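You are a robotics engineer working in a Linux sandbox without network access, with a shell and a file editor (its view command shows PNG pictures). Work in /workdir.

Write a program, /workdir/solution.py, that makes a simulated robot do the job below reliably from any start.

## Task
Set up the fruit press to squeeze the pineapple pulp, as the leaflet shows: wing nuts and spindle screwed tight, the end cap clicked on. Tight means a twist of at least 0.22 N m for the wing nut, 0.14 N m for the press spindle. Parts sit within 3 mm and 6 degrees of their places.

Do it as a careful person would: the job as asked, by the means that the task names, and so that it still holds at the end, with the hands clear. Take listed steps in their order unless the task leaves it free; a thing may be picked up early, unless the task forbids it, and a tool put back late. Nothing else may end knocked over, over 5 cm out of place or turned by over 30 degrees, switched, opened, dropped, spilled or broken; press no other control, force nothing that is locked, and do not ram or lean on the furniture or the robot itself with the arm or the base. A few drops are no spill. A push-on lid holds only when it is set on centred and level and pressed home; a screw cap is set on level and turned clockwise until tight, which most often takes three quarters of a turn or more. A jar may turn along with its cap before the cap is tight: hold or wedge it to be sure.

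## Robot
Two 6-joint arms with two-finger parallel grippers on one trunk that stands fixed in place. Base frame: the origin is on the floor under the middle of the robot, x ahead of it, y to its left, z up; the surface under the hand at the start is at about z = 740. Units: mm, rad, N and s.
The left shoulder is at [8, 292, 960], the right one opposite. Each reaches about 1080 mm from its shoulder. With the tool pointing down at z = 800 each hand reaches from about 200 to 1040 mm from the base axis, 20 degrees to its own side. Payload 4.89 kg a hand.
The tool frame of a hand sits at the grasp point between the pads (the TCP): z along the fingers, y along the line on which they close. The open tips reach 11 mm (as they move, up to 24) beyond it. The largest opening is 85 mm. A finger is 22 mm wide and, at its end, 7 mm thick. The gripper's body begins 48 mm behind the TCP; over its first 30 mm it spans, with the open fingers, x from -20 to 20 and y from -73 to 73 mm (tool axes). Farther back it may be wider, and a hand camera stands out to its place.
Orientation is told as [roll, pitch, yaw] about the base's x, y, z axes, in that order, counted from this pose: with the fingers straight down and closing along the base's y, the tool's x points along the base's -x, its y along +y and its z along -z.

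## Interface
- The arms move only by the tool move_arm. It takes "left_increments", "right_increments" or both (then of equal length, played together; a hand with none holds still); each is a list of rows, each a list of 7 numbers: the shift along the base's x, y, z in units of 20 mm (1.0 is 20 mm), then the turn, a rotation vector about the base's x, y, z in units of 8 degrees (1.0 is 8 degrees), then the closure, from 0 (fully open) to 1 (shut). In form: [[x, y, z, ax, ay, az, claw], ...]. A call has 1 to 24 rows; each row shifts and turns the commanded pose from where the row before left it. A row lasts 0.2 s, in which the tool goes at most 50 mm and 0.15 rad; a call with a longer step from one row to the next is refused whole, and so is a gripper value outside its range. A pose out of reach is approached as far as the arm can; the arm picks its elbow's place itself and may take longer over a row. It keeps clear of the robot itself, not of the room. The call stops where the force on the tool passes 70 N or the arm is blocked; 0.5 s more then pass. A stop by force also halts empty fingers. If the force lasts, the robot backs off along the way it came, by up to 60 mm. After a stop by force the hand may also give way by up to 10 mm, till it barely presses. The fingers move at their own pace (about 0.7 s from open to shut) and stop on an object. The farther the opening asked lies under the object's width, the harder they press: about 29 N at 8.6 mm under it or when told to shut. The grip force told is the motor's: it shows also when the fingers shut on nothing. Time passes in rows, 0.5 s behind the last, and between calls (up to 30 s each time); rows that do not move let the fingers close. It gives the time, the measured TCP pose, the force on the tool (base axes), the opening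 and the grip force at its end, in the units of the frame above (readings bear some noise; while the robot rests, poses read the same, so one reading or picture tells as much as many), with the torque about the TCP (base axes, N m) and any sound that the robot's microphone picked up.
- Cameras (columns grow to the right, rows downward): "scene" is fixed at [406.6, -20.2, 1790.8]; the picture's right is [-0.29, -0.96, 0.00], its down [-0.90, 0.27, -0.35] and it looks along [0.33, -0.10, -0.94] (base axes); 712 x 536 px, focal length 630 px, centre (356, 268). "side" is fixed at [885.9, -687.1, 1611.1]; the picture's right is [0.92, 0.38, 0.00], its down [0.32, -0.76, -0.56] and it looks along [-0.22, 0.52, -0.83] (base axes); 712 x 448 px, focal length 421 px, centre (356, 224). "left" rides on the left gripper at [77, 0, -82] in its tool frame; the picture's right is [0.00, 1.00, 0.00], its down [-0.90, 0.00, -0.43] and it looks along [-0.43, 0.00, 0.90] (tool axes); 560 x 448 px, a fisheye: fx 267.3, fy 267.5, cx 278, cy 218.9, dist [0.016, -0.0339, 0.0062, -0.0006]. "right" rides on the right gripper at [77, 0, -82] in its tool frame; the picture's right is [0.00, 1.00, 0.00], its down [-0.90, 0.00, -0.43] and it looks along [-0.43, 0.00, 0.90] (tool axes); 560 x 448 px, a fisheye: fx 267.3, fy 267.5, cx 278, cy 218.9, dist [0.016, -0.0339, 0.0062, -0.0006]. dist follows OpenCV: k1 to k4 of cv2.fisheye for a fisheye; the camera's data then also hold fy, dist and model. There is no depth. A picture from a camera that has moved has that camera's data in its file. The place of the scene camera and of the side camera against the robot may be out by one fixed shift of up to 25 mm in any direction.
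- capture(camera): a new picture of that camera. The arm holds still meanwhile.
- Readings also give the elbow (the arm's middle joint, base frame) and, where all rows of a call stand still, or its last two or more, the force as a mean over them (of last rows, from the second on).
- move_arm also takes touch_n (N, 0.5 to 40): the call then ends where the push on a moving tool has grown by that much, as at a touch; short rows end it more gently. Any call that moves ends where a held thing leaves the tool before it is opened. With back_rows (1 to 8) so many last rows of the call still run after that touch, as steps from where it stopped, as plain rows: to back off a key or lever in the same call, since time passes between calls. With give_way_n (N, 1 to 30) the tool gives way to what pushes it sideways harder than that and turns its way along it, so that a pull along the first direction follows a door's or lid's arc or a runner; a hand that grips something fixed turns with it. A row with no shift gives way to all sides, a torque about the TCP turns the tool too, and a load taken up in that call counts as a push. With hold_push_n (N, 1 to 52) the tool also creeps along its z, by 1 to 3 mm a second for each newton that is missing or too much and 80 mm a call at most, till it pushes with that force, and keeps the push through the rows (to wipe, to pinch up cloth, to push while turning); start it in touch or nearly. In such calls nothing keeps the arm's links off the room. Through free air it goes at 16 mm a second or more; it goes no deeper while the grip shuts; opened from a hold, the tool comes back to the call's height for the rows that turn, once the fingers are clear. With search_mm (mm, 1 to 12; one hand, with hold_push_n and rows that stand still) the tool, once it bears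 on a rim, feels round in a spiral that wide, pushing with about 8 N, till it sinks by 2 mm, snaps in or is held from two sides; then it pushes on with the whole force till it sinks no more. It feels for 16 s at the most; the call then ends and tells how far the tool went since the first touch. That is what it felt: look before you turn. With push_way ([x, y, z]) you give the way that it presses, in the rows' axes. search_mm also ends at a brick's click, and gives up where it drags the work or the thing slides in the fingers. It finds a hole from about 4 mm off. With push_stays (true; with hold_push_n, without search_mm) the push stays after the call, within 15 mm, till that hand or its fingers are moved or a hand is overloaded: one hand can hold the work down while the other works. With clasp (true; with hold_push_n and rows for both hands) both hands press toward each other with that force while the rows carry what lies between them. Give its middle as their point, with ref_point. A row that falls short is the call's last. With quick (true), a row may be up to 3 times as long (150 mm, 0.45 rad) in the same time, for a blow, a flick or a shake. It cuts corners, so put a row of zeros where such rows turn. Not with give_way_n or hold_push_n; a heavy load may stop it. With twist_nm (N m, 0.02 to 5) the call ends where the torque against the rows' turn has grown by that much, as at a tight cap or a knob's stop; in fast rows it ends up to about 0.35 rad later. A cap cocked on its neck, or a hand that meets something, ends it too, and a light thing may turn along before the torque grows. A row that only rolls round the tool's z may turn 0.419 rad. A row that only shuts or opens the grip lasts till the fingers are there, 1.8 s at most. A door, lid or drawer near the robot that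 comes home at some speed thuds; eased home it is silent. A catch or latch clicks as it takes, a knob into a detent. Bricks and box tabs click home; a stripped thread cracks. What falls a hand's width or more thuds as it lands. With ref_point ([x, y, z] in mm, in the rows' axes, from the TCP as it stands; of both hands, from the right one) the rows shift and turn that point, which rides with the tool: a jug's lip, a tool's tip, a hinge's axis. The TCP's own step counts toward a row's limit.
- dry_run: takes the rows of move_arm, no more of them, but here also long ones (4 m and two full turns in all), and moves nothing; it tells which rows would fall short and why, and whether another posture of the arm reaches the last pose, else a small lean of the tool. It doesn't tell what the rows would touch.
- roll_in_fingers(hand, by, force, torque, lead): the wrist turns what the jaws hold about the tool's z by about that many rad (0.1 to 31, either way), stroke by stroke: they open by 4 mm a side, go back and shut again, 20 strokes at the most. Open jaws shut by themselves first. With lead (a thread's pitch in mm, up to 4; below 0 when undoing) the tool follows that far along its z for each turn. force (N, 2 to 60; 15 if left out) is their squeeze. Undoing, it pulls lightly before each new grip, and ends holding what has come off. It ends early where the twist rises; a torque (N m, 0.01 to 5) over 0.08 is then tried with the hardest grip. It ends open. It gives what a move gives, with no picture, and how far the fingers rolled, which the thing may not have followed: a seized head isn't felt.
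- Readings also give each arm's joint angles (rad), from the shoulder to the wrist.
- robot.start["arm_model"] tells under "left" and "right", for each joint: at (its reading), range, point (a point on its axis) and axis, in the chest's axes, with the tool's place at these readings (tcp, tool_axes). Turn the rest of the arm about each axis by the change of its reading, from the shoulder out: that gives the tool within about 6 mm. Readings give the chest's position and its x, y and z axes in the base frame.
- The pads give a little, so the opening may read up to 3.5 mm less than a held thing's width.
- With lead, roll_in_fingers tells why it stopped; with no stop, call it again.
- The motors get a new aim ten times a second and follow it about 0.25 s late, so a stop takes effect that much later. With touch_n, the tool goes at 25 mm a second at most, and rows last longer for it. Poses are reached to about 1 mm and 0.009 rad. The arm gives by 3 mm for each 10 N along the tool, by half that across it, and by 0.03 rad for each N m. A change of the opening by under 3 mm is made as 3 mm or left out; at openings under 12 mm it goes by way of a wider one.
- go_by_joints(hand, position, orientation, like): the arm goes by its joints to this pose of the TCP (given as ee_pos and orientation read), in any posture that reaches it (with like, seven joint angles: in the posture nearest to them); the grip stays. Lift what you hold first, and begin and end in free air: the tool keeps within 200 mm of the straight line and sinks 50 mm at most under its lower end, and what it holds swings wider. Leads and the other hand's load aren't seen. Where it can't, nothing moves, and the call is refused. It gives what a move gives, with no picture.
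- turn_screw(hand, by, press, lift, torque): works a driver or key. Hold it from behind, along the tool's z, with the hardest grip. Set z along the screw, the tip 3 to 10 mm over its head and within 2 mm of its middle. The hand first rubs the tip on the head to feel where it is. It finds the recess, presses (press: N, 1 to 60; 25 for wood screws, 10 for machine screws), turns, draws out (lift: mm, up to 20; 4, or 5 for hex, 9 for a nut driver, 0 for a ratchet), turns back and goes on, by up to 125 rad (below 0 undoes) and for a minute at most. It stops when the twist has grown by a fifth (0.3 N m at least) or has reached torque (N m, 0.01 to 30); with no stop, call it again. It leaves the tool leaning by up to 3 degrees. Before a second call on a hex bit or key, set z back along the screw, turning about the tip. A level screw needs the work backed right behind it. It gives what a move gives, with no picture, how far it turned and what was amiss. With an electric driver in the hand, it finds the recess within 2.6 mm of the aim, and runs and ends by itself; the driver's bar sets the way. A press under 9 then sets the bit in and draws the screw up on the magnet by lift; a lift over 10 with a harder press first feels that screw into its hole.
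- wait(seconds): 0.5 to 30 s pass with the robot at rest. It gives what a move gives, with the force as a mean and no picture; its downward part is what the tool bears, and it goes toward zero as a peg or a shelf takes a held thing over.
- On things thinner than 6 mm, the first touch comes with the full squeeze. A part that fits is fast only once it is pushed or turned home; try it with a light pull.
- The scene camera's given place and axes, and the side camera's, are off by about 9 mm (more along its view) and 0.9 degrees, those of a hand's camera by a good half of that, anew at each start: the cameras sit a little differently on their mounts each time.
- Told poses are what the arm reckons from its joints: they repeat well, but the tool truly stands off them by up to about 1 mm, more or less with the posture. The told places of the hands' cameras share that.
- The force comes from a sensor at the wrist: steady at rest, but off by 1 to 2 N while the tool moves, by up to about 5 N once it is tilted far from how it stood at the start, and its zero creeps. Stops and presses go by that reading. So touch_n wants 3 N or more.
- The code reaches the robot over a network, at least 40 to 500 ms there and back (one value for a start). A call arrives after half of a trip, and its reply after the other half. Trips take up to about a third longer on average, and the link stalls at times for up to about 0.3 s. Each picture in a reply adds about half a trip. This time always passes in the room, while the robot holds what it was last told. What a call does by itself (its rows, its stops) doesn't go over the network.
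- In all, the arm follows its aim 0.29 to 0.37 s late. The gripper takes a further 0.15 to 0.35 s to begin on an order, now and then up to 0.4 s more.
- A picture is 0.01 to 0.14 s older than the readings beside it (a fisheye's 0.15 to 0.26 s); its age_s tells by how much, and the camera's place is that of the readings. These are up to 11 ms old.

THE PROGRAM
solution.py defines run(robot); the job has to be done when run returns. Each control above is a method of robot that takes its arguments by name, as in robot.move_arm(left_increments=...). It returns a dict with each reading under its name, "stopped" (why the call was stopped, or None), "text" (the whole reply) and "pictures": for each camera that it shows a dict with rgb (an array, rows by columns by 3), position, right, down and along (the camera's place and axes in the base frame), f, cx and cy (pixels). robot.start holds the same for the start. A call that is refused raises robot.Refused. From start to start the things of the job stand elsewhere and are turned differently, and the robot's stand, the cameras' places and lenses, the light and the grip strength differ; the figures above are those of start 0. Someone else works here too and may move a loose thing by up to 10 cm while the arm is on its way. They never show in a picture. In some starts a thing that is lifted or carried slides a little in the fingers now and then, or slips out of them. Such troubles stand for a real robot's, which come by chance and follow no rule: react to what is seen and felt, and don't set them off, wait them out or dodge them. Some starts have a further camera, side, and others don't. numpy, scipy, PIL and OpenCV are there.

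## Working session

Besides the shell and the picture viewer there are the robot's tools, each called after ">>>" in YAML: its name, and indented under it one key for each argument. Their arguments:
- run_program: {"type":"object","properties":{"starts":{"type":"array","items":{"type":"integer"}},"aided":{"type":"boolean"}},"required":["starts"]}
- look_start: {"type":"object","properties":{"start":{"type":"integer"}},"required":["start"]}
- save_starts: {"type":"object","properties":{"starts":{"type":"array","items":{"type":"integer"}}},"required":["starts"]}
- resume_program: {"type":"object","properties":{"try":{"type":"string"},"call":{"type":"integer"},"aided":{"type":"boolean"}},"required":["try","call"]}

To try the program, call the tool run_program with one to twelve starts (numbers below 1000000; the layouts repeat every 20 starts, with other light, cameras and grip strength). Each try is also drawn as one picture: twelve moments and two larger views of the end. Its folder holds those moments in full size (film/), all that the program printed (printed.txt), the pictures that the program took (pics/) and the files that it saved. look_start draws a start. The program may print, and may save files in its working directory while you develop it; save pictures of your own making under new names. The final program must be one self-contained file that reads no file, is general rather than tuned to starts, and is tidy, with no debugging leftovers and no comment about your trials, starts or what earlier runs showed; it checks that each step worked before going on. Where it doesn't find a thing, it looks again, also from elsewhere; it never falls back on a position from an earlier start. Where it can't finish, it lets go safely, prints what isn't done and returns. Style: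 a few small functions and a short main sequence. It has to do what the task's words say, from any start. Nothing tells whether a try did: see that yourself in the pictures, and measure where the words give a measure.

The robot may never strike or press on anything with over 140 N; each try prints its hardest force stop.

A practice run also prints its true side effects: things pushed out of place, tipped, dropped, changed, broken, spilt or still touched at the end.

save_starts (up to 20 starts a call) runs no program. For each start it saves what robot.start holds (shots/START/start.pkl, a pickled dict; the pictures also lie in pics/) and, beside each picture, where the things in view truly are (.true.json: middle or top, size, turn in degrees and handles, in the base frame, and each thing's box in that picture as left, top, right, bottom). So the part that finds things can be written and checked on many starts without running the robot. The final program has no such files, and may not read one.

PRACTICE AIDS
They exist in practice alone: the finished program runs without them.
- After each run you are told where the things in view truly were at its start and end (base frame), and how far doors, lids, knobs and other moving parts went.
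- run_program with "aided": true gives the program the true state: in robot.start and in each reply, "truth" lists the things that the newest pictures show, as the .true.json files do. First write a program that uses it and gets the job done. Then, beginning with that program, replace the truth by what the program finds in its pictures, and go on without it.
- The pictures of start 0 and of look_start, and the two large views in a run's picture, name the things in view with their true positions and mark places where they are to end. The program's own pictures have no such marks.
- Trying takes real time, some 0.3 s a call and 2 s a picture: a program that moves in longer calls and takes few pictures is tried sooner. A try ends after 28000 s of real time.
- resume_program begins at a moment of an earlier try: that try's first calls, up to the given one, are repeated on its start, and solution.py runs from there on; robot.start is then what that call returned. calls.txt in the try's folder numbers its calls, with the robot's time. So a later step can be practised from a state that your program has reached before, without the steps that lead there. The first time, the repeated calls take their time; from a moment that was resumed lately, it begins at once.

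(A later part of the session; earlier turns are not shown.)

```bash
cd /workdir && cat build.sh && wc -l src/*.py && cat src/a_head.py src/b_parts.py
```

```text
#!/bin/sh
cd /workdir; cat src/[a-z]_*.py "$@" > solution.py
   80 src/a_head.py
  191 src/b_parts.py
  256 src/c_vision.py
  151 src/d_hand.py
  101 src/e_plan.py
  177 src/f_bench.py
  294 src/g_steps.py
 1250 total
"""Sets up the fruit press in the order of its leaflet.

A pose is [x, y, z, roll, pitch, yaw] in mm and degrees, in the base frame. A part's own frame
stands at the middle of its foot. A hand's own frame stands at the TCP, with z up the wrist, y along
the closing line and x pointing away from the hand camera.
"""
from contextlib import suppress
from dataclasses import dataclass, field
from functools import cache, cached_property
from itertools import product
from operator import itemgetter

import cv2
import numpy as np
from scipy.optimize import least_squares
from scipy.spatial.transform import Rotation

TABLE = 740.0
DOWN = [0, 0, -1]
CAMERA, WRIST = (-77, 0, 82), (0, 0, 242)       # in the hand's frame


class Trouble(Exception):
    """The job cannot go on."""


class Setback(Trouble):
    """A try at a step has failed, and can be made again."""


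# ---------------------------------------------------------------- poses

def pose(x=0.0, y=0.0, z=0.0, roll=0.0, pitch=0.0, yaw=0.0):
    return np.array([x, y, z, roll, pitch, yaw], float)


def axes(q):
    return Rotation.from_euler("xyz", q[..., 3:], degrees=True).as_matrix()


def angles(matrix):
    return Rotation.from_matrix(matrix).as_euler("xyz", degrees=True)


def carried(q, points):
    """Points given in the frame q, in the base frame."""
    return np.asarray(points, float) @ axes(q).T + q[:3]


def compose(a, b):
    return np.concatenate([carried(a, b[..., :3]), angles(axes(a) @ axes(b))], -1)


def inverse(q):
    return np.r_[-q[:3] @ axes(q), angles(axes(q).T)]


def wrap(angle, period=360.0):
    return (angle + period / 2) % period - period / 2


def tilt(q):
    return np.degrees(np.arccos(np.clip(axes(q)[2, 2], -1, 1)))


def leans(q):
    return tilt(q) > 5


def between(a, b, step=40.0, turn=8.0):
    """Poses from a to b on a straight line, at most step mm and turn degrees apart."""
    rows = np.ceil(max(np.linalg.norm((b - a)[:3]) / step, np.linalg.norm((b - a)[3:]) / turn, 1))
    return list(np.linspace(a, b, int(rows) + 1))


def apart(a, b):
    """Level distance between two poses."""
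    return np.hypot(*(a[:2] - b[:2]))


# ---------------------------------------------------------------- the parts

# An edge is hidden from the directions whose product with its facing is below -1.
# A ring's facing is given outwards and upwards.
NEAR, FAR, ABOVE, ASIDE, RIM, FOOT = (99, 0), (-99, 0), (0, 99), (0, -1.2), (1.05, 0.95), (1.05, -1.05)


def ring(radius, z, facing=(0, 0), x=0.0, y=0.0, thick=0.0, arc=(0, 360)):
    """Edge samples: place, direction, radius of the rounding, and facing."""
    count = int(np.clip(radius * 3, 16, 90) * (arc[1] - arc[0]) / 360)
    a = np.radians(arc[0] + (np.arange(count) + 0.5) / count * (arc[1] - arc[0]))
    cos, sin, one, (out, up) = np.cos(a), np.sin(a), np.ones(count), facing
    return np.c_[x + radius * cos, y + radius * sin, z * one, -sin, cos, 0 * one, thick * one, out * cos, out * sin, up * one]


def line(a, b, thick=0.0, facing=(0, 0, 0)):
    a, way = np.array(a, float), np.subtract(b, a)
    count = int(np.clip(np.linalg.norm(way) / 2, 3, 40))
    share = (np.arange(count)[:, None] + 0.5) / count
    return np.c_[a + way * share, np.tile([*way / np.linalg.norm(way), thick, *facing], (count, 1))]


def rod(radius, low, high, facing=(0, 0), x=0.0):
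    return np.vstack([line((x, 0, low), (x, 0, high), side * radius, (0, *facing)) for side in (-1, 1)])


def path(z, *corners):
    return np.vstack([line((*a, z), (*b, z)) for a, b in zip(corners, corners[1:])])


def oblong(a, b, z):
    return path(z, (-a, -b), (a, -b), (a, b), (-a, b), (-a, -b))


def moved(edges, q):
    """The edges at the pose q, or at each of many poses."""
    turn = np.swapaxes(axes(q), -1, -2)
    place = edges[:, :3] @ turn + q[..., None, :3]
    return np.concatenate([place, edges[:, 3:6] @ turn, place[..., :1] * 0 + edges[:, 6:7], edges[:, 7:] @ turn], -1)


ALL_ROUND = tuple((0, 0, yaw) for yaw in range(0, 360, 15))
ALONG = ((0, 0, 0), (0, 0, 180))
ACROSS = tuple((0, 0, yaw) for yaw in (90, -90, 80, -80, 100, -100))


@dataclass
class Grip:
    """Where the fingers take a part, in its own frame."""
    width: float                # of the part between the pads
    gap: float                  # opening on the way to it
    height: float               # at which the pads' middle line meets it
    depth: float                # how far the fingertips reach beyond that
    floor: float                # lowest that the corner of a leaning fingertip may go
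    spots: tuple = ALL_ROUND    # x, y and yaw of the hand
    squeeze: float = 12.0       # opening asked, under the width
    play: tuple = (9, 0, 9, 0, 0, 0)                # how far it may shift and turn between the pads


@dataclass(eq=False)
class Part:
    name: str
    outline: list               # edges that are seen from above
    blocks: list                # x, y, half length, half width, corner radius, top
    period: float = 0           # turn after which it looks the same; 0 if it is round
    grip: Grip = None
    holds: list = field(default_factory=list)       # parts that lie ready on it, with their poses
    floors: tuple = ()          # heights at which a small thing can come to rest on it

    @cached_property
    def size(self):
        return np.linalg.norm(self.edges[:, :2], axis=1).max()

    @cached_property
    def edges(self):
        return np.vstack(self.outline + [moved(part.edges, q) for part, q in self.holds])

    @cached_property
    def middle(self):
        return pose(z=max(block[5] for block in self.blocks) / 2)

    @cached_property
    def span(self):
        return max(self.size, self.middle[2])

    @cached_property
    def flat(self):
        """Too flat to lie on its side."""
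        return self.middle[2] < self.size / 2

    def lowest(self, q):
        """Height of its lowest point at the pose q, or at each of many poses."""
        edges = moved(self.edges[::3], q)
        return np.minimum(q[..., 2], (edges[..., 2] - abs(edges[..., 6]) * np.hypot(edges[..., 3], edges[..., 4])).min(-1))


def on_wall(radius, turns):
    return tuple((radius * np.sin(np.radians(t)), -radius * np.cos(np.radians(t)), t + flip)
                 for t in turns for flip in (0, 180))


FRAME = Part("frame",
             [oblong(109.3, 69.2, 69), path(3, (-36.3, -90), (-36.3, -137.3), (36.3, -137.3), (36.3, -90)), ring(27, 9, y=-104),
              *[rod(radius, low, high, x=x) for x in (-90, 90) for radius, low, high in ((7.2, 80, 195), (4, 206, 232))],
              *[ring(radius, z, x=x) for x in (-90, 90) for radius, z in ((3, 236), (7.5, 200), (11.2, 70.3))],
              *[ring(3.2, 76, x=x, y=y) for x in (-49.5, 49.5) for y in (-49.5, 49.5)]],
             [(0, 0, 111, 70, 0, 69), (90, 0, 0, 0, 8, 240), (-90, 0, 0, 0, 8, 240)], 360, floors=(6, 70))
GLASS = Part("glass",
             [ring(27, 50, RIM), ring(24, 50, ABOVE), ring(20.5, 5.3, ABOVE), ring(23.2, 0, FOOT),
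              *[rod(23.2 + 0.076 * (z + 6), z, z + 12, ASIDE) for z in (1, 13, 25, 37)]],
             [(0, 0, 0, 0, 27, 50)], 0, Grip(54, 78, 42, 18, 12))
PAN = Part("pan",
           [*[ring(*level, arc=(-78, 258)) for level in ((65, 26), (62, 26), (64.8, 0.4, NEAR), (62, 4, FAR))],
            *[line((x, -68, 17.5), (x, -95, 17.5)) for x in (-13.4, -10.7, 10.7, 13.4)], line((-9, -97, 4), (9, -97, 4)),
            *[moved(oblong(5, 1.8, 12), compose(pose(yaw=yaw), pose(y=46.2))) for yaw in range(0, 360, 60)]],
           [(0, 0, 0, 0, 65, 26), (0, -80, 12, 17, 0, 18)], 360,
           Grip(3, 15, 18, 8, 6, on_wall(63.5, (180, 158, -158, 28, -28)), play=(9, 0, 9, 4, 5, 7)), floors=(4,))
PULP = Part("pulp", [ring(23.7, 30.4, FAR, thick=4), ring(24.1, 7.4, NEAR, thick=4), rod(28.7, 8, 28, ASIDE)],
            [(0, 0, 0, 0, 29, 36)], 0, Grip(58, 76, 20, 11, 4, squeeze=4))
SLEEVE = Part("sleeve", [ring(40, 70, RIM), ring(36.9, 70, ABOVE), rod(40.3, 5, 65), ring(40, 0.3, FOOT)],
              [(0, 0, 0, 0, 40, 70)], 0, Grip(80, 85, 59, 13, 30))
PISTON = Part("piston", [ring(35.3, 7.5, RIM), ring(12.5, 45.3, RIM), rod(13, 12, 42), ring(35.3, 0.3, FOOT), ring(12.6, 8.2, NEAR)],
              [(0, 0, 0, 0, 36, 8), (0, 0, 0, 0, 13, 46)], 0, Grip(26, 44, 37, 11, 12), floors=(8,))
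BAR = Part("crossbar", [oblong(107.8, 15.7, 17.6), ring(14, 24), ring(6.5, 24), ring(4.8, 17.6, x=-90), ring(4.8, 17.6, x=90)],
           [(0, 0, 108, 16, 0, 18), (0, 0, 0, 0, 14, 24)], 180,
           Grip(32, 48, 10, 7.5, 1.5, ALONG, play=(9, 0, 9, 0, 6, 0)), floors=(18,))
WASHER = Part("washer", [ring(12, 4.2), ring(4.3, 4.2), ring(12.1, 0, NEAR)],
              [(0, 0, 0, 0, 12, 4)], 0, Grip(24, 38, 2, 3.5, -6, ACROSS))
NUT = Part("wing nut",
           [ring(9.1, 11), ring(4.1, 11), ring(9, 0.2, NEAR),
            *[line((x * a, y, za), (x * b, y, zb), facing=(0, 99 * y * (za < 12), 0)) for x in (-1, 1) for y in (-1.7, 1.7)
              for a, za, b, zb in ((10, 13, 16, 20), (16.5, 20.5, 21, 20.5), (21, 11, 21, 20), (13, 2.5, 21, 11))]],
           [(0, 0, 17, 0, 4, 21), (0, 0, 0, 0, 9, 11)], 180, Grip(18, 34, 7, 4.5, 1.5, ALONG))
SPINDLE = Part("spindle",
               [rod(4.5, 40, 62, ASIDE), ring(14.5, 66, FOOT), rod(15, 66, 84), ring(14.7, 84.2, RIM), rod(5.9, 88, 100),
                ring(5.5, 101.5, NEAR), rod(3.9, 103, 110), ring(3, 112, RIM)],
               [(0, 0, 0, 0, 6, 112), (0, 0, 0, 0, 15, 85)], 0, Grip(30, 48, 76, 10, 64))
WHEEL = Part("wheel", [ring(41.2, 6.6, thick=5.2), ring(41.2, 6.6, thick=-5.2), ring(13, 16.4), ring(6.3, 16.4)],
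             [(0, 0, 0, 0, 47, 16)], 0, Grip(26, 40, 13, 4, 9, play=(9, 0, 9, 0, 6, 0)))
CAP = Part("cap", [ring(6, 19, RIM), rod(10.3, 1, 12), ring(10.3, 14.7, FAR), ring(10.3, 0, FOOT)],
           [(0, 0, 0, 0, 11, 19)], 0, Grip(21, 36, 11, 7, 2))

SAUCER = Part("saucer", [ring(55, 15)], [(0, 0, 0, 0, 55, 16)], 0, holds=[(PULP, pose(z=5))], floors=(5,))
BLOCK = Part("block", [oblong(30, 30, 45)], [(0, 0, 30, 30, 0, 45)], 90, holds=[(SPINDLE, pose(z=5))], floors=(5, 45))
BOARD = Part("board", [oblong(125, 35, 8)], [(0, 0, 125, 35, 0, 8), (-100, 0, 6, 30, 0, 16), (-50, 0, 6, 30, 0, 16)], 360,
             holds=[(WASHER, pose(-100, 0, 16)), (WASHER, pose(-50, 0, 16)), (NUT, pose(5, 0, 8, yaw=90)),
                    (NUT, pose(55, 0, 8, yaw=90)), (CAP, pose(102, 0, 8))], floors=(8, 16))


def obstacles(things, margin=0):
    """Upright blocks (x, y, cos, sin, half length, half width, radius, foot, top) of (part, pose) pairs."""
    return np.array([(*carried(q, (x, y, 0))[:2], *axes(q)[:2, 0], a, b, r + margin, q[2], q[2] + top)
                     for part, q in things for x, y, a, b, r, top in part.blocks]).reshape(-1, 9)


def outside(blocks, x, y):
    """Level distance of the places x, y from each block; below 0 within its outline."""
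    bx, by, cos, sin, a, b, r = blocks.T[:7]
    along, across = abs((x - bx) * cos + (y - by) * sin) - a, abs((y - by) * cos - (x - bx) * sin) - b
    return np.hypot(np.maximum(along, 0), np.maximum(across, 0)) + np.minimum(np.maximum(along, across), 0) - r


@dataclass
class Step:
    part: Part
    support: Part               # None where the part is put back
    seat: np.ndarray            # the part's pose in the support's frame
    lead: float                 # how far the part slides down before it sits
    short: float = 3.0          # if it stops this far over its seat or less, it has not caught on a rim
    thread: float = 0.0         # the last stretch of the lead, which it is screwed down
    pitch: float = 0.0
    torque: float = 0.0

    @property
    def any_yaw(self):
        return self.part.period == 0 or self.thread > 0


STEPS = [Step(GLASS, FRAME, pose(0, -104, 6), 4, short=2),
         Step(PAN, FRAME, pose(z=70), 8),
         Step(PULP, PAN, pose(z=4), 8, short=7),
         Step(SLEEVE, PAN, pose(z=4), 38),
         Step(PISTON, SLEEVE, pose(z=36), 34, short=7),
         Step(BAR, FRAME, pose(z=200), 36),
         *[Step(WASHER, FRAME, pose(x, 0, 218), 18, short=9) for x in (-90, 90)],
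         *[Step(NUT, FRAME, pose(x, 0, 222), 14, thread=9, pitch=1.25, torque=0.36) for x in (-90, 90)],
         Step(SPINDLE, BAR, pose(z=-42), 66, thread=10, pitch=1.75, torque=0.25),
         Step(WHEEL, SPINDLE, pose(z=84.5), 28),
         Step(CAP, SPINDLE, pose(z=101), 11)]
```

```bash
cd /workdir && cat src/d_hand.py src/e_plan.py
```

```text
# ---------------------------------------------------------------- arms

class Hand:
    def __init__(self, robot, name):
        self.robot, self.name = robot, name
        self.side = 1 if name == "left" else -1
        self.shoulder = np.array([60.0, 420.0 * self.side, 960.0])
        self.reply = robot.start
        self.asked = 85.0
        self.heard = ""                 # sounds since it last took hold of something
        self.mount = pose()             # how the camera sits off its told place
        self.load = self.hold = None    # the thing in the fingers, and its pose in the hand's frame

    def read(self, what):
        return np.array(self.reply[f"{self.name}_{what}"], float)

    @property
    def pose(self):
        return self.unwound(np.r_[self.read("ee_pos"), np.degrees(self.read("orientation"))])

    def heading(self, point):
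        """Direction of the arm's plane when its wrist is over the point."""
        x, y = point[:2] - self.shoulder[:2]
        return np.degrees(np.arctan2(y, x) + self.side * np.arcsin(134 / max(np.hypot(x, y), 135)))

    def across(self, q):
        """Normal of the arm's plane, for a hand at q."""
        turn = np.radians(self.heading(carried(q, WRIST)))
        return np.array([-np.sin(turn), np.cos(turn), 0])

    def roll(self, q):
        """Angle of the last joint, for a hand at q."""
        return np.degrees(np.arctan2(*(self.across(q) @ axes(q))[:2]))

    def unwound(self, q):
        """The same pose, with the yaw inside the range of the last joint."""
        near = self.heading(q) + self.roll(q)
        return np.r_[q[:5], near + wrap(q[5] - near)]

    def joints(self, q):
        """Middle of the wrist and the forearm's end, for a hand at q."""
        wrist, across = carried(q, WRIST), self.across(q)
        out = np.cross(across, axes(q)[:, 2])
        return wrist, wrist - 100 * out / np.linalg.norm(out) + 134 * self.side * across

    def slack(self, q):
        """Reach that is left over at q."""
        return 816 - np.linalg.norm(self.joints(q)[1] - self.shoulder)

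    def raised(self, q, z):
        """q at the height z, drawn towards the shoulder as far as the reach demands."""
        q = np.r_[q[:2], z, q[3:]]
        inward = (self.shoulder[:2] - q[:2]) / apart(self.shoulder, q)
        for _ in range(3):
            q[:2] += inward * max(0, 8 - self.slack(q))
        return q

    def play(self, poses, rest=0, **options):
        """Runs the rows that lead along the poses. Tells why it stopped, if it did."""
        claw = float(np.clip(1 - self.asked / 85, 0, 1))
        rows = []
        for a, b in zip(poses, poses[1:]):
            turn = Rotation.from_matrix(axes(b) @ axes(a).T).as_rotvec(degrees=True)
            rows.append([*((b - a)[:3] / 20).tolist(), *(turn / 8).tolist(), claw])
        rows += [[0.0] * 6 + [claw]] * rest
        for i in range(0, len(rows), 24):
            self.reply = self.robot.move_arm(**{f"{self.name}_increments": rows[i:i + 24]}, **options)
            self.heard += " ".join(line for line in self.reply["text"].splitlines() if "heard" in line)
            if self.load and "left the tool" in (self.reply["stopped"] or ""):
                self.lose_load()
            if self.reply["stopped"]:
                break
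        return self.reply["stopped"]

    def move(self, *goals, step=40.0, turn=8.0, rest=1, **options):
        """Goes through the goals on straight lines, by at most step mm and turn degrees a row."""
        poses = [self.pose]
        for goal in goals:
            poses += between(poses[-1], goal, step, turn)[1:]
        return self.play(poses, rest, **options)

    def go(self, *goals, **options):
        """A move through free air, which has to arrive."""
        stopped = self.move(*goals, **options)
        miss = self.pose - goals[-1]
        if stopped or np.linalg.norm(miss[:3]) > 4 or np.abs(wrap(miss[3:])).max() > 3:
            raise Setback(f"the {self.name} hand did not arrive ({stopped or 'out of reach'})")

    def grip(self, opening):
        self.asked = opening
        self.play([], rest=1)
        return self.read("opening")

    def look(self):
        picture = self.robot.capture(camera=self.name)["pictures"][self.name]
        return View(picture, self, self.pose, self.read("opening"))

    def take(self, thing, hold):
        self.load, self.hold, self.heard = thing, hold, ""

    def unload(self):
        """Notes where the load is left."""
        thing, self.load, q = self.load, None, compose(self.pose, self.hold)
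        thing.q = pose(*q[:3], yaw=q[5])
        return thing

    def lose_load(self):
        thing = self.unload()
        thing.lost = True
        raise Setback(f"the {thing.part.name} has slipped out of the fingers")

    def check_load(self):
        if self.read("opening") < self.asked + 1.2:
            self.lose_load()

    def release(self):
        self.grip(min(85, self.unload().part.grip.width + 10))

    def back_off(self, rise):
        self.move(*self.way_up(self.pose, self.pose[2] + rise)[1:], step=15, rest=2)

    def way_up(self, q, height):
        """Poses from q up to the height. Well over q, a hand that leans far is brought more upright."""
        eased = np.r_[q[:3], q[3:5] * 30 / max(tilt(q), 30), q[5]]
        levels = np.linspace(q[2], max(height, q[2]), 5)
        return [q] + [self.raised(q if z < q[2] + 65 else eased, z) for z in levels[1:] if z > q[2] + 1]

    def travel(self, goal, height):
        """To the goal, by way of the height unless it lies nearly straight above or below."""
        up, down = self.way_up(self.pose, height), self.way_up(goal, height)[::-1]
        over = [self.raised(q, q[2]) for q in between(up[-1], down[0])[1:-1]]
        near = apart(self.pose, goal) < 15 and abs(self.pose[3:] - goal[3:]).max() < 10
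        self.go(*([goal] if near else up[1:] + over + down), rest=2)

    def clears(self, q, blocks):
        """Whether the hand at q and its load pass over the blocks."""
        part, foot = self.load.part, compose(q, self.hold)
        under = blocks[outside(blocks, *foot[:2]) < part.size + 25]
        return (part.lowest(foot) > under[:, 8].max(initial=TABLE) + 20
                and gaps(self, q, hand_balls(part.grip.width), blocks).min() > 12)

    def carry(self, goal, blocks, height):
        """To the goal, lifting the load no sooner and no higher than the blocks on its way demand."""
        way, z, route = between(self.pose, goal), self.pose[2], []
        for a, b in zip(way, way[1:]):
            while z < height and not (self.clears(self.raised(a, z), blocks) and self.clears(self.raised(b, z), blocks)):
                z += 10
            route.append(self.raised(a, z))
        self.go(*route, *self.way_up(goal, z)[::-1], rest=2)


# ---------------------------------------------------------------- choosing a grasp

def hand_balls(opening):
    """Balls (x, y, z, radius) that cover the gripper and its camera."""
    y, z = opening / 2, -fingertip(opening)
    finger = [(4, y + 6, z + 7, 7), (-4, y + 6, z + 7, 7), (0, y + 6, z + 24, 11),
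              (0, y + 20, z + 55, 15), (0, 54, 72, 18), (0, 15, 70, 22)]
    mirrored = [(bx, -by, bz, r) for bx, by, bz, r in finger]
    return np.array(finger + mirrored + [(40, 0, 98, 24), (0, 0, 128, 44), (-81, 0, 96, 23)])


def beside(blocks, q):
    """The blocks that stand beside a part at q, and neither under it nor on its axis."""
    return blocks[(blocks[:, 8] > q[2] + 3) & (np.hypot(*(blocks[:, :2] - q[:2]).T) > 6)]


def gaps(hand, q, balls, blocks):
    """Free distance from each ball of the hand and the arm's end to the nearest block, or to the table."""
    wrist, forearm = hand.joints(q)
    back = (hand.shoulder - forearm) / np.linalg.norm(hand.shoulder - forearm)
    arm = [wrist, (wrist + forearm) / 2, forearm, forearm + 100 * back, forearm + 200 * back]
    x, y, z = np.vstack([carried(q, balls[:, :3]), arm]).T[:, :, None]
    radii = np.r_[balls[:, 3], [55] * len(arm)]
    to_blocks = np.hypot(np.maximum(outside(blocks, x, y), 0), np.maximum(z - blocks[:, 8], 0)).min(1, initial=999)
    to_table = np.where(radii > 12, z[:, 0] - TABLE, 999)       # the fingertips may come right down to it
    return np.minimum(to_blocks, to_table) - radii


def awkwardness(hand, q, rise, balls, blocks):
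    """Cost of coming straight down to q from rise above it."""
    roll, slack = abs(hand.roll(q)), hand.slack(q + pose(z=rise))
    cost = roll / 90 + 1000 * (roll > 160) + max(0, 22 - slack, slack - 570) ** 2 / 10
    cost += max(0, tilt(q) - 30) ** 2 / 40 + max(0, hand.joints(q)[0][0] - q[0] - 120) / 5
    if cost < 1000:
        for via in hand.way_up(q, 1040)[:4]:
            cost += (np.maximum(0, 14 - gaps(hand, via, balls, blocks)) ** 2).sum() / 40
    return cost


def grasp(grip, spot, lean):
    """The hand's pose in the part's frame."""
    sin, cos = np.sin(np.radians(lean)), np.cos(np.radians(lean))
    beyond = min(grip.depth, (grip.height - grip.floor - 11 * abs(sin)) / cos)
    return compose(pose(spot[0], spot[1], grip.height, 0, -lean, spot[2]), pose(z=fingertip(grip.width) - beyond))


def stroke(step, q):
    """How far one stroke from q turns a screwed part. A leaning hand keeps its reach only over a short one."""
    return 90 if leans(q) else step.part.period or 300


def swung(q, centre, angle):
    """The pose q, turned about the upright line through centre."""
    return np.r_[carried(pose(*centre[:3], yaw=angle), q[:3] - centre[:3]), q[3:5], q[5] + angle]


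def overreach(part, start, on_part):
    """How far the hand has to stay back, so that its fingertips stay over the level on which the part lies."""
    q, y = compose(start, on_part), part.grip.gap / 2 + 7
    tips = carried(q, corners((-11, 11), (-y, y), (-fingertip(part.grip.width),)))
    return max(0, part.lowest(start) - tips[:, 2].min()) / max(axes(q)[2, 2], 0.3)


def pick_options(hand, lean, step, start, blocks):
    """Yields the cost and the hand's pose on the part for each way to pick it up."""
    part, stray = step.part, step.support is None
    for spot in ALL_ROUND if stray and part.period == 0 else part.grip.spots:
        on_part = grasp(part.grip, spot, lean)
        back = overreach(part, start, on_part) if stray else 0
        on_part = compose(on_part, pose(z=back))
        q = hand.unwound(compose(start, on_part))
        yield back ** 2 + awkwardness(hand, q, 45, hand_balls(part.grip.gap), beside(blocks, start)), on_part


def seat_options(hand, on_part, step, seat, blocks):
    """Yields the cost and the part's final yaw for each way to seat it."""
    balls, blocks = hand_balls(step.part.grip.gap), beside(blocks, seat)
    for yaw in seat[5] + np.arange(0, 360, 15 if step.any_yaw else step.part.period):
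        q = hand.unwound(compose(np.r_[seat[:5], yaw], on_part))
        costs = [awkwardness(hand, q, step.lead + 8, balls, blocks)]
        if step.thread:
            costs += [awkwardness(hand, swung(q, seat, -stroke(step, q) * share), 12, balls, blocks) for share in (0.5, 1)]
        yield max(costs), yaw


def choose_grasp(hands, step, start, seat, blocks):
    """The hand, its pose on the part and the part's final yaw. It leans only to gain reach or room."""
    best = (np.inf,)
    for size in (0, 8, 15, 22, 28) + (38, 48, 57) * bool(leans(start)):
        toll = 4 + size / 4 if size else 0
        for hand, lean in product(hands, {size, -size}) if toll < best[0] else ():
            picks = sorted(pick_options(hand, lean, step, start, blocks), key=itemgetter(0))
            for cost, on_part in picks[:1 if step.any_yaw else None]:
                more, yaw = min(seat_options(hand, on_part, step, seat, blocks))
                crossing = 2 * (hand.side * start[1] < 0)
                best = min(best, (cost + more + toll + crossing, hand, on_part, yaw), key=itemgetter(0))
    if best[0] > (300 if step.support else 100):
        raise Trouble(f"the {step.part.name} cannot be reached as it lies")
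    return best[1:]
```

```bash
cd /workdir && cat src/f_bench.py src/g_steps.py
```

```text
# ---------------------------------------------------------------- what lies where

WORKTOP = pose(690, -50, TABLE), (350, 620)         # middle and half size of what the hands reach


@dataclass(eq=False)
class Thing:
    part: Part
    q: np.ndarray
    fitted: bool = False
    lost: bool = False          # it is somewhere near q

    def __post_init__(self):
        self.home = self.q


class Bench:
    """The two hands, and the things as they were last seen."""

    def __init__(self, robot):
        self.robot = robot
        self.hands = [Hand(robot, "left"), Hand(robot, "right")]
        self.things = []

    def first(self, part, fitted):
        return next(thing for thing in self.things if thing.part is part and thing.fitted == fitted)

    def seat(self, step):
        seat = compose(self.first(step.support, True).q, step.seat)
        if step.support is PAN:         # which has play between its pins
            seat[:2] = (seat[:2] + self.first(FRAME, True).q[:2]) / 2
        return seat

    def blocks(self, but=None, margin=0):
        """What stands in the way, with a margin round the things that are loose."""
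        return np.vstack([obstacles([])] + [obstacles([(thing.part, thing.q)], margin * (not thing.fitted))
                                            for thing in self.things if thing is not but])

    def headroom(self, hand):
        """Height at which the hand and its load pass over everything."""
        top = max([TABLE + 240] + [thing.q[2] + block[5] for thing in self.things for block in thing.part.blocks
                                   if thing is not hand.load])
        return max(TABLE + 300, top + 12 + (28 if hand.load is None else max(28, -hand.hold[2])))

    def travel(self, hand, goal):
        """Takes the hand to the goal, with the other one out of the way."""
        for other in self.hands:
            if other is not hand:
                self.park(other)
        if hand.load:
            hand.carry(goal, self.blocks(hand.load, margin=100), self.headroom(hand))
        else:
            hand.travel(goal, self.headroom(hand))

    def park(self, hand):
        spot = pose(430, 480 * hand.side, TABLE + 340)
        if apart(hand.pose, spot) > 10:
            hand.travel(spot, self.headroom(hand))

    def look(self, hand):
        view = hand.look()
        view.blocks = self.blocks(hand.load)
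        return view

    def look_from(self, hand, q):
        self.travel(hand, hand.raised(q, self.headroom(hand)))
        return self.look(hand)

    def look_around(self, hand, place, height=None):
        """Views of a place from three sides: from on high, or from as near to the height as there is room."""
        views, blocks, top = [], self.blocks(margin=10), self.headroom(hand)
        for turn in hand.heading(place) + np.array([-120, 0, 120]):
            q, z = compose(pose(*place[:2], yaw=turn), pose(x=0 if height else 25)), height or top
            while z < top and gaps(hand, hand.raised(q, z), hand_balls(hand.asked), blocks).min() < 12:
                z += 10
            self.travel(hand, hand.raised(q, top))
            if z < top and hand.move(hand.raised(q, z), step=5, rest=2, touch_n=5):
                hand.back_off(15)
            views.append(self.look(hand))
        return views

    def scan(self, hand, yaw=0):
        """Views of the hand's half of the table."""
        return [self.look_from(hand, pose(x, y * hand.side, yaw=yaw * hand.side))
                for x, y in ((540, 400), (790, 400), (790, 120), (540, 120))]

    def find_frame(self, hand):
        """Finds the frame and calibrates the hand's camera on it. Gives its pose and all views taken."""
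        for yaw in (0, -70, 70):
            views = self.scan(hand, yaw)
            _, rough = search(views, FRAME, pose(700, 0, TABLE), (300, 330), 4, spins(range(0, 360, 3)))[0]
            close = self.look_around(hand, rough)
            frame = calibrate(hand, close + [view for view in views if apart(view.q, rough) < 330], rough)
            if locate(close, FRAME, frame, 3, 1, least=0.5) is not None:
                return frame, views + close
        raise Trouble("the frame is not to be seen")

    def survey(self):
        (_, views), (frame, more) = (self.find_frame(hand) for hand in self.hands)
        self.things = [Thing(FRAME, frame, True)]
        missing, views = [GLASS, PAN, SAUCER, SLEEVE, PISTON, BAR, BOARD, BLOCK, WHEEL], views + more
        for yaw in (-70, 70, None):
            for part in list(missing):
                q = locate(views, part, *WORKTOP, least=0.47)
                if q is not None:
                    missing.remove(part)
                    self.things += [Thing(part, q)] + [Thing(held, compose(q, at)) for held, at in part.holds]
            if not missing or yaw is None:
                break
            views = [view for hand in self.hands for view in self.scan(hand, yaw)]
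        if missing:
            raise Trouble("not to be seen: " + ", ".join(part.name for part in missing))

    def floors(self, thing, seat, near, spread):
        """Heights at which the thing can have come to rest within spread of near, its seat among them."""
        levels = [(seat, 10, 0)] + [(other.q, other.part.size, z) for other in self.things for z in other.part.floors
                                    if other is not thing]
        return sorted({TABLE} | {round(q[2] + z) for q, size, z in levels if apart(q, near) < size + np.max(spread)})

    def candidates(self, views, thing, seat, near, spread):
        """How the thing may stand or lie within spread of near: merit, pose and share for each way, best first."""
        part, others = thing.part, [other for other in self.things if other is not thing]
        for view, other in product(views, others):
            view.discount(moved(np.vstack(other.part.outline), other.q))
        floors = self.floors(thing, seat, near, spread)
        seen = [(merit - 0.08, q, share) for merit, q, share in sightings_askew(views, part, near, spread, floors)]
        for z in floors:
            seen += sightings(views, part, pose(*near[:2], z, yaw=thing.home[5]), spread)
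        taken = [other.q for other in others if other.part is part or other.part.grip and not other.fitted]

        def possible(q):
            return (all(apart(q, other) > 10 for other in taken) and (tilt(q) < 65 or not part.flat)
                    and any(abs(part.lowest(q) - z) < 9 for z in self.floors(thing, seat, q, part.span)))

        return sorted((sighting for sighting in seen if possible(sighting[1])), key=itemgetter(0), reverse=True)

    def inspect(self, views, thing, seat, near, spread):
        """Looks closely at the places where the views may show the thing. Gives its pose, or None."""
        best, places = (0, None, 0), []
        for _, q, _ in self.candidates(views, thing, seat, near, spread):
            place = compose(q, thing.part.middle)
            if best[0] < 0.85 and len(places) < 4 and all(apart(place, other) > 20 for other in places):
                places.append(place)
                close = self.look_around(self.hands[int(place[1] < 0)], place, place[2] + thing.part.span + 55)
                close += [view for view in views if apart(view.q, place) < 250]
                best = max([best] + self.candidates(close, thing, seat, place, 22), key=itemgetter(0))
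        return best[1] if best[0] > 0.7 and best[2] > 0.5 else None

    def seek(self, thing, seat):
        """Looks for a lost thing round about where it was, and then all over the table."""
        q = self.inspect(self.look_around(self.hands[int(thing.q[1] < 0)], thing.q), thing, seat, thing.q, 140)
        if q is None:
            q = self.inspect([view for hand in self.hands for view in self.scan(hand, -70)], thing, seat, *WORKTOP)
        if q is None:
            raise Trouble(f"the {thing.part.name} is not to be seen")
        thing.q, thing.lost = q, False

    def remeasure(self, views, support):
        """Updates the frame, what is fitted to it, and the support. Tells whether the frame was seen."""
        frame = self.first(FRAME, True)
        q = locate(views, FRAME, frame.q, 8, 3)
        if q is None:
            q = locate(views, FRAME, frame.q, 130, 40)
        if q is None:
            return False
        shift = compose(q, inverse(frame.q))
        for thing in self.things:
            if thing.fitted:
                thing.q = compose(shift, thing.q)
        if support is not FRAME:
            thing = self.first(support, True)
            q, share = refine(views, support.edges, thing.q, (1, 1, 0, 0, 0, 0.5 * (support.period > 0)), (2, 1.5))
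            if share > 0.5 and apart(q, thing.q) < 2:
                thing.q = q
        return True


# ---------------------------------------------------------------- doing a step

def hover(bench, step, thing, seat):
    """Brings a hand over the thing. Gives the hand, its pose on the thing, and the thing's final yaw."""
    hand, on_part, yaw = choose_grasp(bench.hands, step, thing.q, seat, bench.blocks(thing))
    hand.asked = step.part.grip.gap
    goal = hand.unwound(compose(thing.q, on_part))
    bench.travel(hand, hand.raised(goal, goal[2] + 58))
    return hand, on_part, yaw


def pinpoint(bench, hand, thing):
    """Measures the thing from close by."""
    q = locate([bench.look(hand)], thing.part, thing.q, 8, 6, least=0.48)
    if q is None:
        thing.lost = True
        raise Setback(f"the {thing.part.name} is not where it was")
    thing.q = q
    if np.linalg.norm((q - thing.home)[:3]) < 5:
        thing.home = q


def pick(bench, hand, thing, on_part):
    """Takes hold of the thing and lifts it."""
    grip, goal = thing.part.grip, hand.unwound(compose(thing.q, on_part))
    across = axes(goal)[:, 1]
    up = pose(*(0, 0, 1) - across[2] * across)
    thing.lost = True
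    hand.go(goal + 34 * up)
    hand.move(goal, step=5, touch_n=6)
    if hand.pose[2] > goal[2] + 3.5:
        raise Setback(f"the fingers met something on the way to the {thing.part.name}")
    width = hand.grip(max(0, grip.width - grip.squeeze))
    hold = inverse(on_part)
    hold[[0, 2]] = compose(inverse(hand.pose), thing.q)[[0, 2]]
    hand.take(thing, hold)
    share = measure_hold(hand, bench.look(hand))
    if abs(width - grip.width) > min(4, grip.width - 1.2) or thing.part in (PAN, BAR) and share < 0.42:
        hand.load = None
        hand.grip(grip.gap)
        raise Setback(f"the fingers missed the {thing.part.name}")
    thing.lost = False
    hand.move(goal + 12 * up, goal + 45 * up, step=12, rest=0)


def measure_hold(hand, view):
    """Sees whether the load has shifted in the fingers, and masks it out of the view. Tells how clear it is."""
    part = hand.load.part
    on_pads = compose(pose(z=fingertip(part.grip.width) - 8), hand.hold)
    edges, pads = moved(part.edges, on_pads), compose(view.q, pose(z=8 - fingertip(part.grip.width)))
    _, unmoved = refine([view], edges, pads, np.array(part.grip.play) / 18, (2, 1.5))
    q, share = explore([view], edges, pads, part.grip.play)
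    if share > 0.55 and (part is PAN or share > unmoved + 0.15 and np.linalg.norm((q - pads)[:3]) > 1.5):
        hand.hold = compose(inverse(view.q), compose(q, on_pads))
    at = compose(view.q, hand.hold)
    x, y, a, b, r, top = part.blocks[0]
    rim = ring(1, 0)[:, :3]
    foot = np.sign(rim) * (a, b, 0) + rim * r + (x, y, 0)
    view.hide(carried(at, np.vstack([foot, foot + (0, 0, top)])))
    view.hide(view.outline(moved(part.edges, at)))
    return share


def seating(bench, hand, step, yaw):
    """The hand's pose that seats its load, turned as near to yaw as the seat allows."""
    seat, period = bench.seat(step), step.part.period
    turn = yaw if step.any_yaw else seat[5] + period * round((yaw - seat[5]) / period)
    return hand.unwound(compose(np.r_[seat[:5], turn], inverse(hand.hold)))


def sight(bench, hand, step, yaw):
    """Measures the frame with the camera of the loaded hand, from about where that hand is to work."""
    views = []
    for x, y in ((30, 45), (30, -45), (80, 0), (-20, 0)):
        views.append(bench.look_from(hand, hand.unwound(compose(seating(bench, hand, step, yaw), pose(x, y)))))
        hand.check_load()
        measure_hold(hand, views[-1])
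        if len(views) > 1 and bench.remeasure(views, step.support):
            return
    raise Setback("the frame is not clear to see")


def aim(bench, hand, step, yaw):
    """Brings the load over its seat, till it is seen to hang there. Gives the hand's pose that seats it."""
    goal = seating(bench, hand, step, yaw)
    for _ in range(3):
        bench.travel(hand, hand.raised(goal, goal[2] + step.lead + 20))
        hand.check_load()
        measure_hold(hand, bench.look(hand))
        before, goal = goal, seating(bench, hand, step, yaw)
        if np.linalg.norm(goal - before) < 2.5:
            break
    return goal


def lower(hand, goal, step, search=4):
    """Lets the load down till it sits, or till it meets its thread. Tells whether it got there."""
    hand.go(goal + pose(z=step.lead + 12), step=6)
    hand.move(goal - pose(z=9), step=3, touch_n=4)
    if hand.pose[2] > goal[2] + step.thread + step.short:
        hand.play([], rest=3, hold_push_n=8, search_mm=search, push_way=DOWN)
    return hand.pose[2] < goal[2] + step.thread + max(step.short, min(7, step.lead - step.thread - 8))


def twist(hand, axis):
    """Torque on the tool about the upright line through axis."""
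    return hand.read("moment")[2] + np.cross(hand.pose[:3] - axis[:3], hand.read("ft_force"))[2] / 1000


def turn_about(hand, q, angle, sink=0.0, **options):
    """Turns the hand, which is at about q, round the axis of its load."""
    rows = max(1, int(np.ceil(abs(angle) / (8 if leans(q) else 20))))
    axis = compose(q, hand.hold)
    return hand.play([swung(q, axis, angle * i / rows) - pose(z=sink * i / rows) for i in range(rows + 1)], **options)


def turn_down(hand, step, q, angle, **options):
    """One stroke down the thread, from the pose q. Tells whether the part got tight in it."""
    axis = compose(q, hand.hold)
    idle, end = twist(hand, axis), hand.pose[5] - angle
    while (left := hand.pose[5] - end) > 6:
        here = swung(q, axis, left - angle)
        if not turn_about(hand, here, -left, step.pitch * left / 360, twist_nm=0.45 * step.torque, **options):
            break
        for count in range(12):
            turn_about(hand, here, -2.5, rest=2)
            if twist(hand, axis) - idle > step.torque:
                return True
            if count >= 5 and twist(hand, axis) - idle < 0.25 * step.torque or hand.pose[5] < end - 14:
                break
    return False


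def screw(hand, step, goal, on_part):
    """Turns the load down its thread, stroke by stroke, till it is tight at the end of it."""
    thing, grip, angle = hand.unload(), step.part.grip, stroke(step, goal)
    q, seat, left = goal, compose(goal, hand.hold), step.thread
    for count in range(int((step.thread / step.pitch + 4) * 360 / angle)):
        start = hand.pose
        tight = turn_down(hand, step, q, angle, **({} if count else dict(hold_push_n=4, push_way=DOWN)))
        end = hand.pose
        hand.grip(2 * step.part.size + 16)
        left = max(0, left - step.pitch * (start[5] - end[5]) / 360)
        if tight and left < step.thread / 2:
            return
        back = start[5] - end[5] if tight else angle
        x, y, z = compose(start, hand.hold)[:3] / 2 + compose(end, hand.hold)[:3] / 2
        axis = pose(x, y, np.clip(z, seat[2], seat[2] + left), yaw=end[5] + back - on_part[5])
        q, hand.hold = hand.unwound(compose(axis, on_part)), inverse(on_part)
        turn_about(hand, swung(q, axis, -back), back)
        hand.move(q, rest=0)
        if hand.grip(grip.width - grip.squeeze) < grip.width - 5:
            thing.lost = True
            raise Setback(f"the {step.part.name} has come off its thread")
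    hand.grip(2 * step.part.size + 16)
    raise Trouble(f"the {step.part.name} does not get tight")


def press(hand, goal):
    """Presses the cap home with the shut fingertips, till it snaps."""
    top = compose(goal, hand.hold)[:3] + (0, 0, CAP.blocks[0][5])
    corner = np.array([-9 * np.sign(goal[4]) * leans(goal), 0, -fingertip(0)])
    over = goal + pose(*top - carried(goal, corner))
    hand.go(over + pose(z=14))
    hand.grip(0)
    hand.move(over - pose(z=6), step=2, touch_n=4)
    for force in (20, 35, 52):
        if "snap" not in hand.heard:
            hand.play([], rest=15, hold_push_n=force, push_way=DOWN)
    hand.back_off(20)
    hand.grip(CAP.grip.gap)
    if "snap" not in hand.heard:
        raise Setback("the cap did not click")


def placed(step, q, seat):
    """Whether a part at q sits in its seat."""
    return np.linalg.norm((q - seat)[:3]) < 2.5 and (step.part.period == 0 or abs(wrap(q[5] - seat[5], step.part.period)) < 4)


def confirm(bench, hand, step, thing):
    """Looks from two or three places whether the thing sits where it belongs."""
    views = [bench.look(hand)]
    for x, y in ((70, 30), (0, -60)):
        views.append(bench.look_from(hand, hand.unwound(compose(views[0].q, pose(x, y)))))
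        bench.remeasure(views, step.support)
        q = locate(views, step.part, np.r_[bench.seat(step)[:5], thing.q[5]], 10, 8, least=0.4)
        if q is not None:
            thing.q = q
            if placed(step, q, bench.seat(step)):
                return
    raise Setback(f"the {step.part.name} is not seen in its place")


def insert(bench, hand, step, yaw):
    """Brings the load into its seat, or onto its thread. Gives the hand's pose that seats it."""
    for search in (4, 7, 10):
        if step.part is not GLASS:      # which is kept low, as it would not survive a fall
            sight(bench, hand, step, yaw)
        goal = aim(bench, hand, step, yaw)
        if lower(hand, goal, step, search):
            return goal
        hand.back_off(step.lead + 10)
    raise Setback(f"the {step.part.name} does not go into its place")


def way_home(thing):
    return Step(thing.part, None, thing.home, 40 if thing.part is SPINDLE else 8, short=10)


def put_back(bench, hand):
    """Sets the load down upright where it came from."""
    thing, step = hand.load, way_home(hand.load)
    _, yaw = min(seat_options(hand, inverse(hand.hold), step, thing.home, bench.blocks(thing)))
    goal = hand.unwound(compose(np.r_[thing.home[:5], yaw], inverse(hand.hold)))
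    bench.travel(hand, hand.raised(goal, goal[2] + step.lead + 20))
    hand.check_load()
    lower(hand, goal, step, search=10)
    hand.release()
    thing.q = thing.home
    hand.back_off(55)


def recover(bench, step, thing):
    """Finds a lost thing, and puts it back if it cannot be fitted from where it lies."""
    bench.seek(thing, bench.seat(step) + pose(z=step.thread))
    if leans(thing.q) or thing.part is WASHER and thing.q[2] < thing.home[2] - 2:
        hand, on_part, _ = hover(bench, way_home(thing), thing, thing.home)
        pick(bench, hand, thing, on_part)
        put_back(bench, hand)


def fit(bench, step, thing):
    """One try at a step."""
    if thing.lost:
        recover(bench, step, thing)
    hand, on_part, yaw = hover(bench, step, thing, bench.seat(step))
    pinpoint(bench, hand, thing)
    if step.part is not CAP and not step.thread and placed(step, thing.q, bench.seat(step)):
        return
    pick(bench, hand, thing, on_part)
    goal = insert(bench, hand, step, yaw)
    if step.thread:
        screw(hand, step, goal, on_part)
        hand.back_off(55)
        thing.q[:3] = bench.seat(step)[:3]
        return
    hand.release()
    if step.part is CAP:
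        press(hand, goal)
    hand.back_off(55)
    confirm(bench, hand, step, thing)


def let_go(bench):
    """Puts back what a hand still holds, or else sets it down on the spot, and draws the hands up."""
    for hand in bench.hands:
        with suppress(Setback):
            if hand.load:
                put_back(bench, hand)
        with suppress(Setback):
            if hand.load:
                hand.move(np.r_[hand.pose[:2], TABLE, hand.pose[3:]], step=5, touch_n=5)
                hand.release()
        hand.back_off(max(0, bench.headroom(hand) - hand.pose[2]))
        hand.grip(85)


def do_step(bench, step):
    thing = bench.first(step.part, False)
    for _ in range(7):
        try:
            fit(bench, step, thing)
            thing.fitted = True
            return
        except Setback as why:
            print(f"Setback: {why}.")
            let_go(bench)
    raise Trouble(f"the {step.part.name} could not be fitted")


def run(robot):
    bench, todo = Bench(robot), list(STEPS)
    try:
        bench.survey()
        while todo:
            do_step(bench, todo[0])
            print(f"The {todo.pop(0).part.name} is in place.")
    except (Trouble, robot.Refused) as why:
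        print(f"Stopped: {why}. Not done: {', '.join(step.part.name for step in todo)}.")
        let_go(bench)
    for hand in bench.hands:
        with suppress(Trouble):
            bench.park(hand)
```

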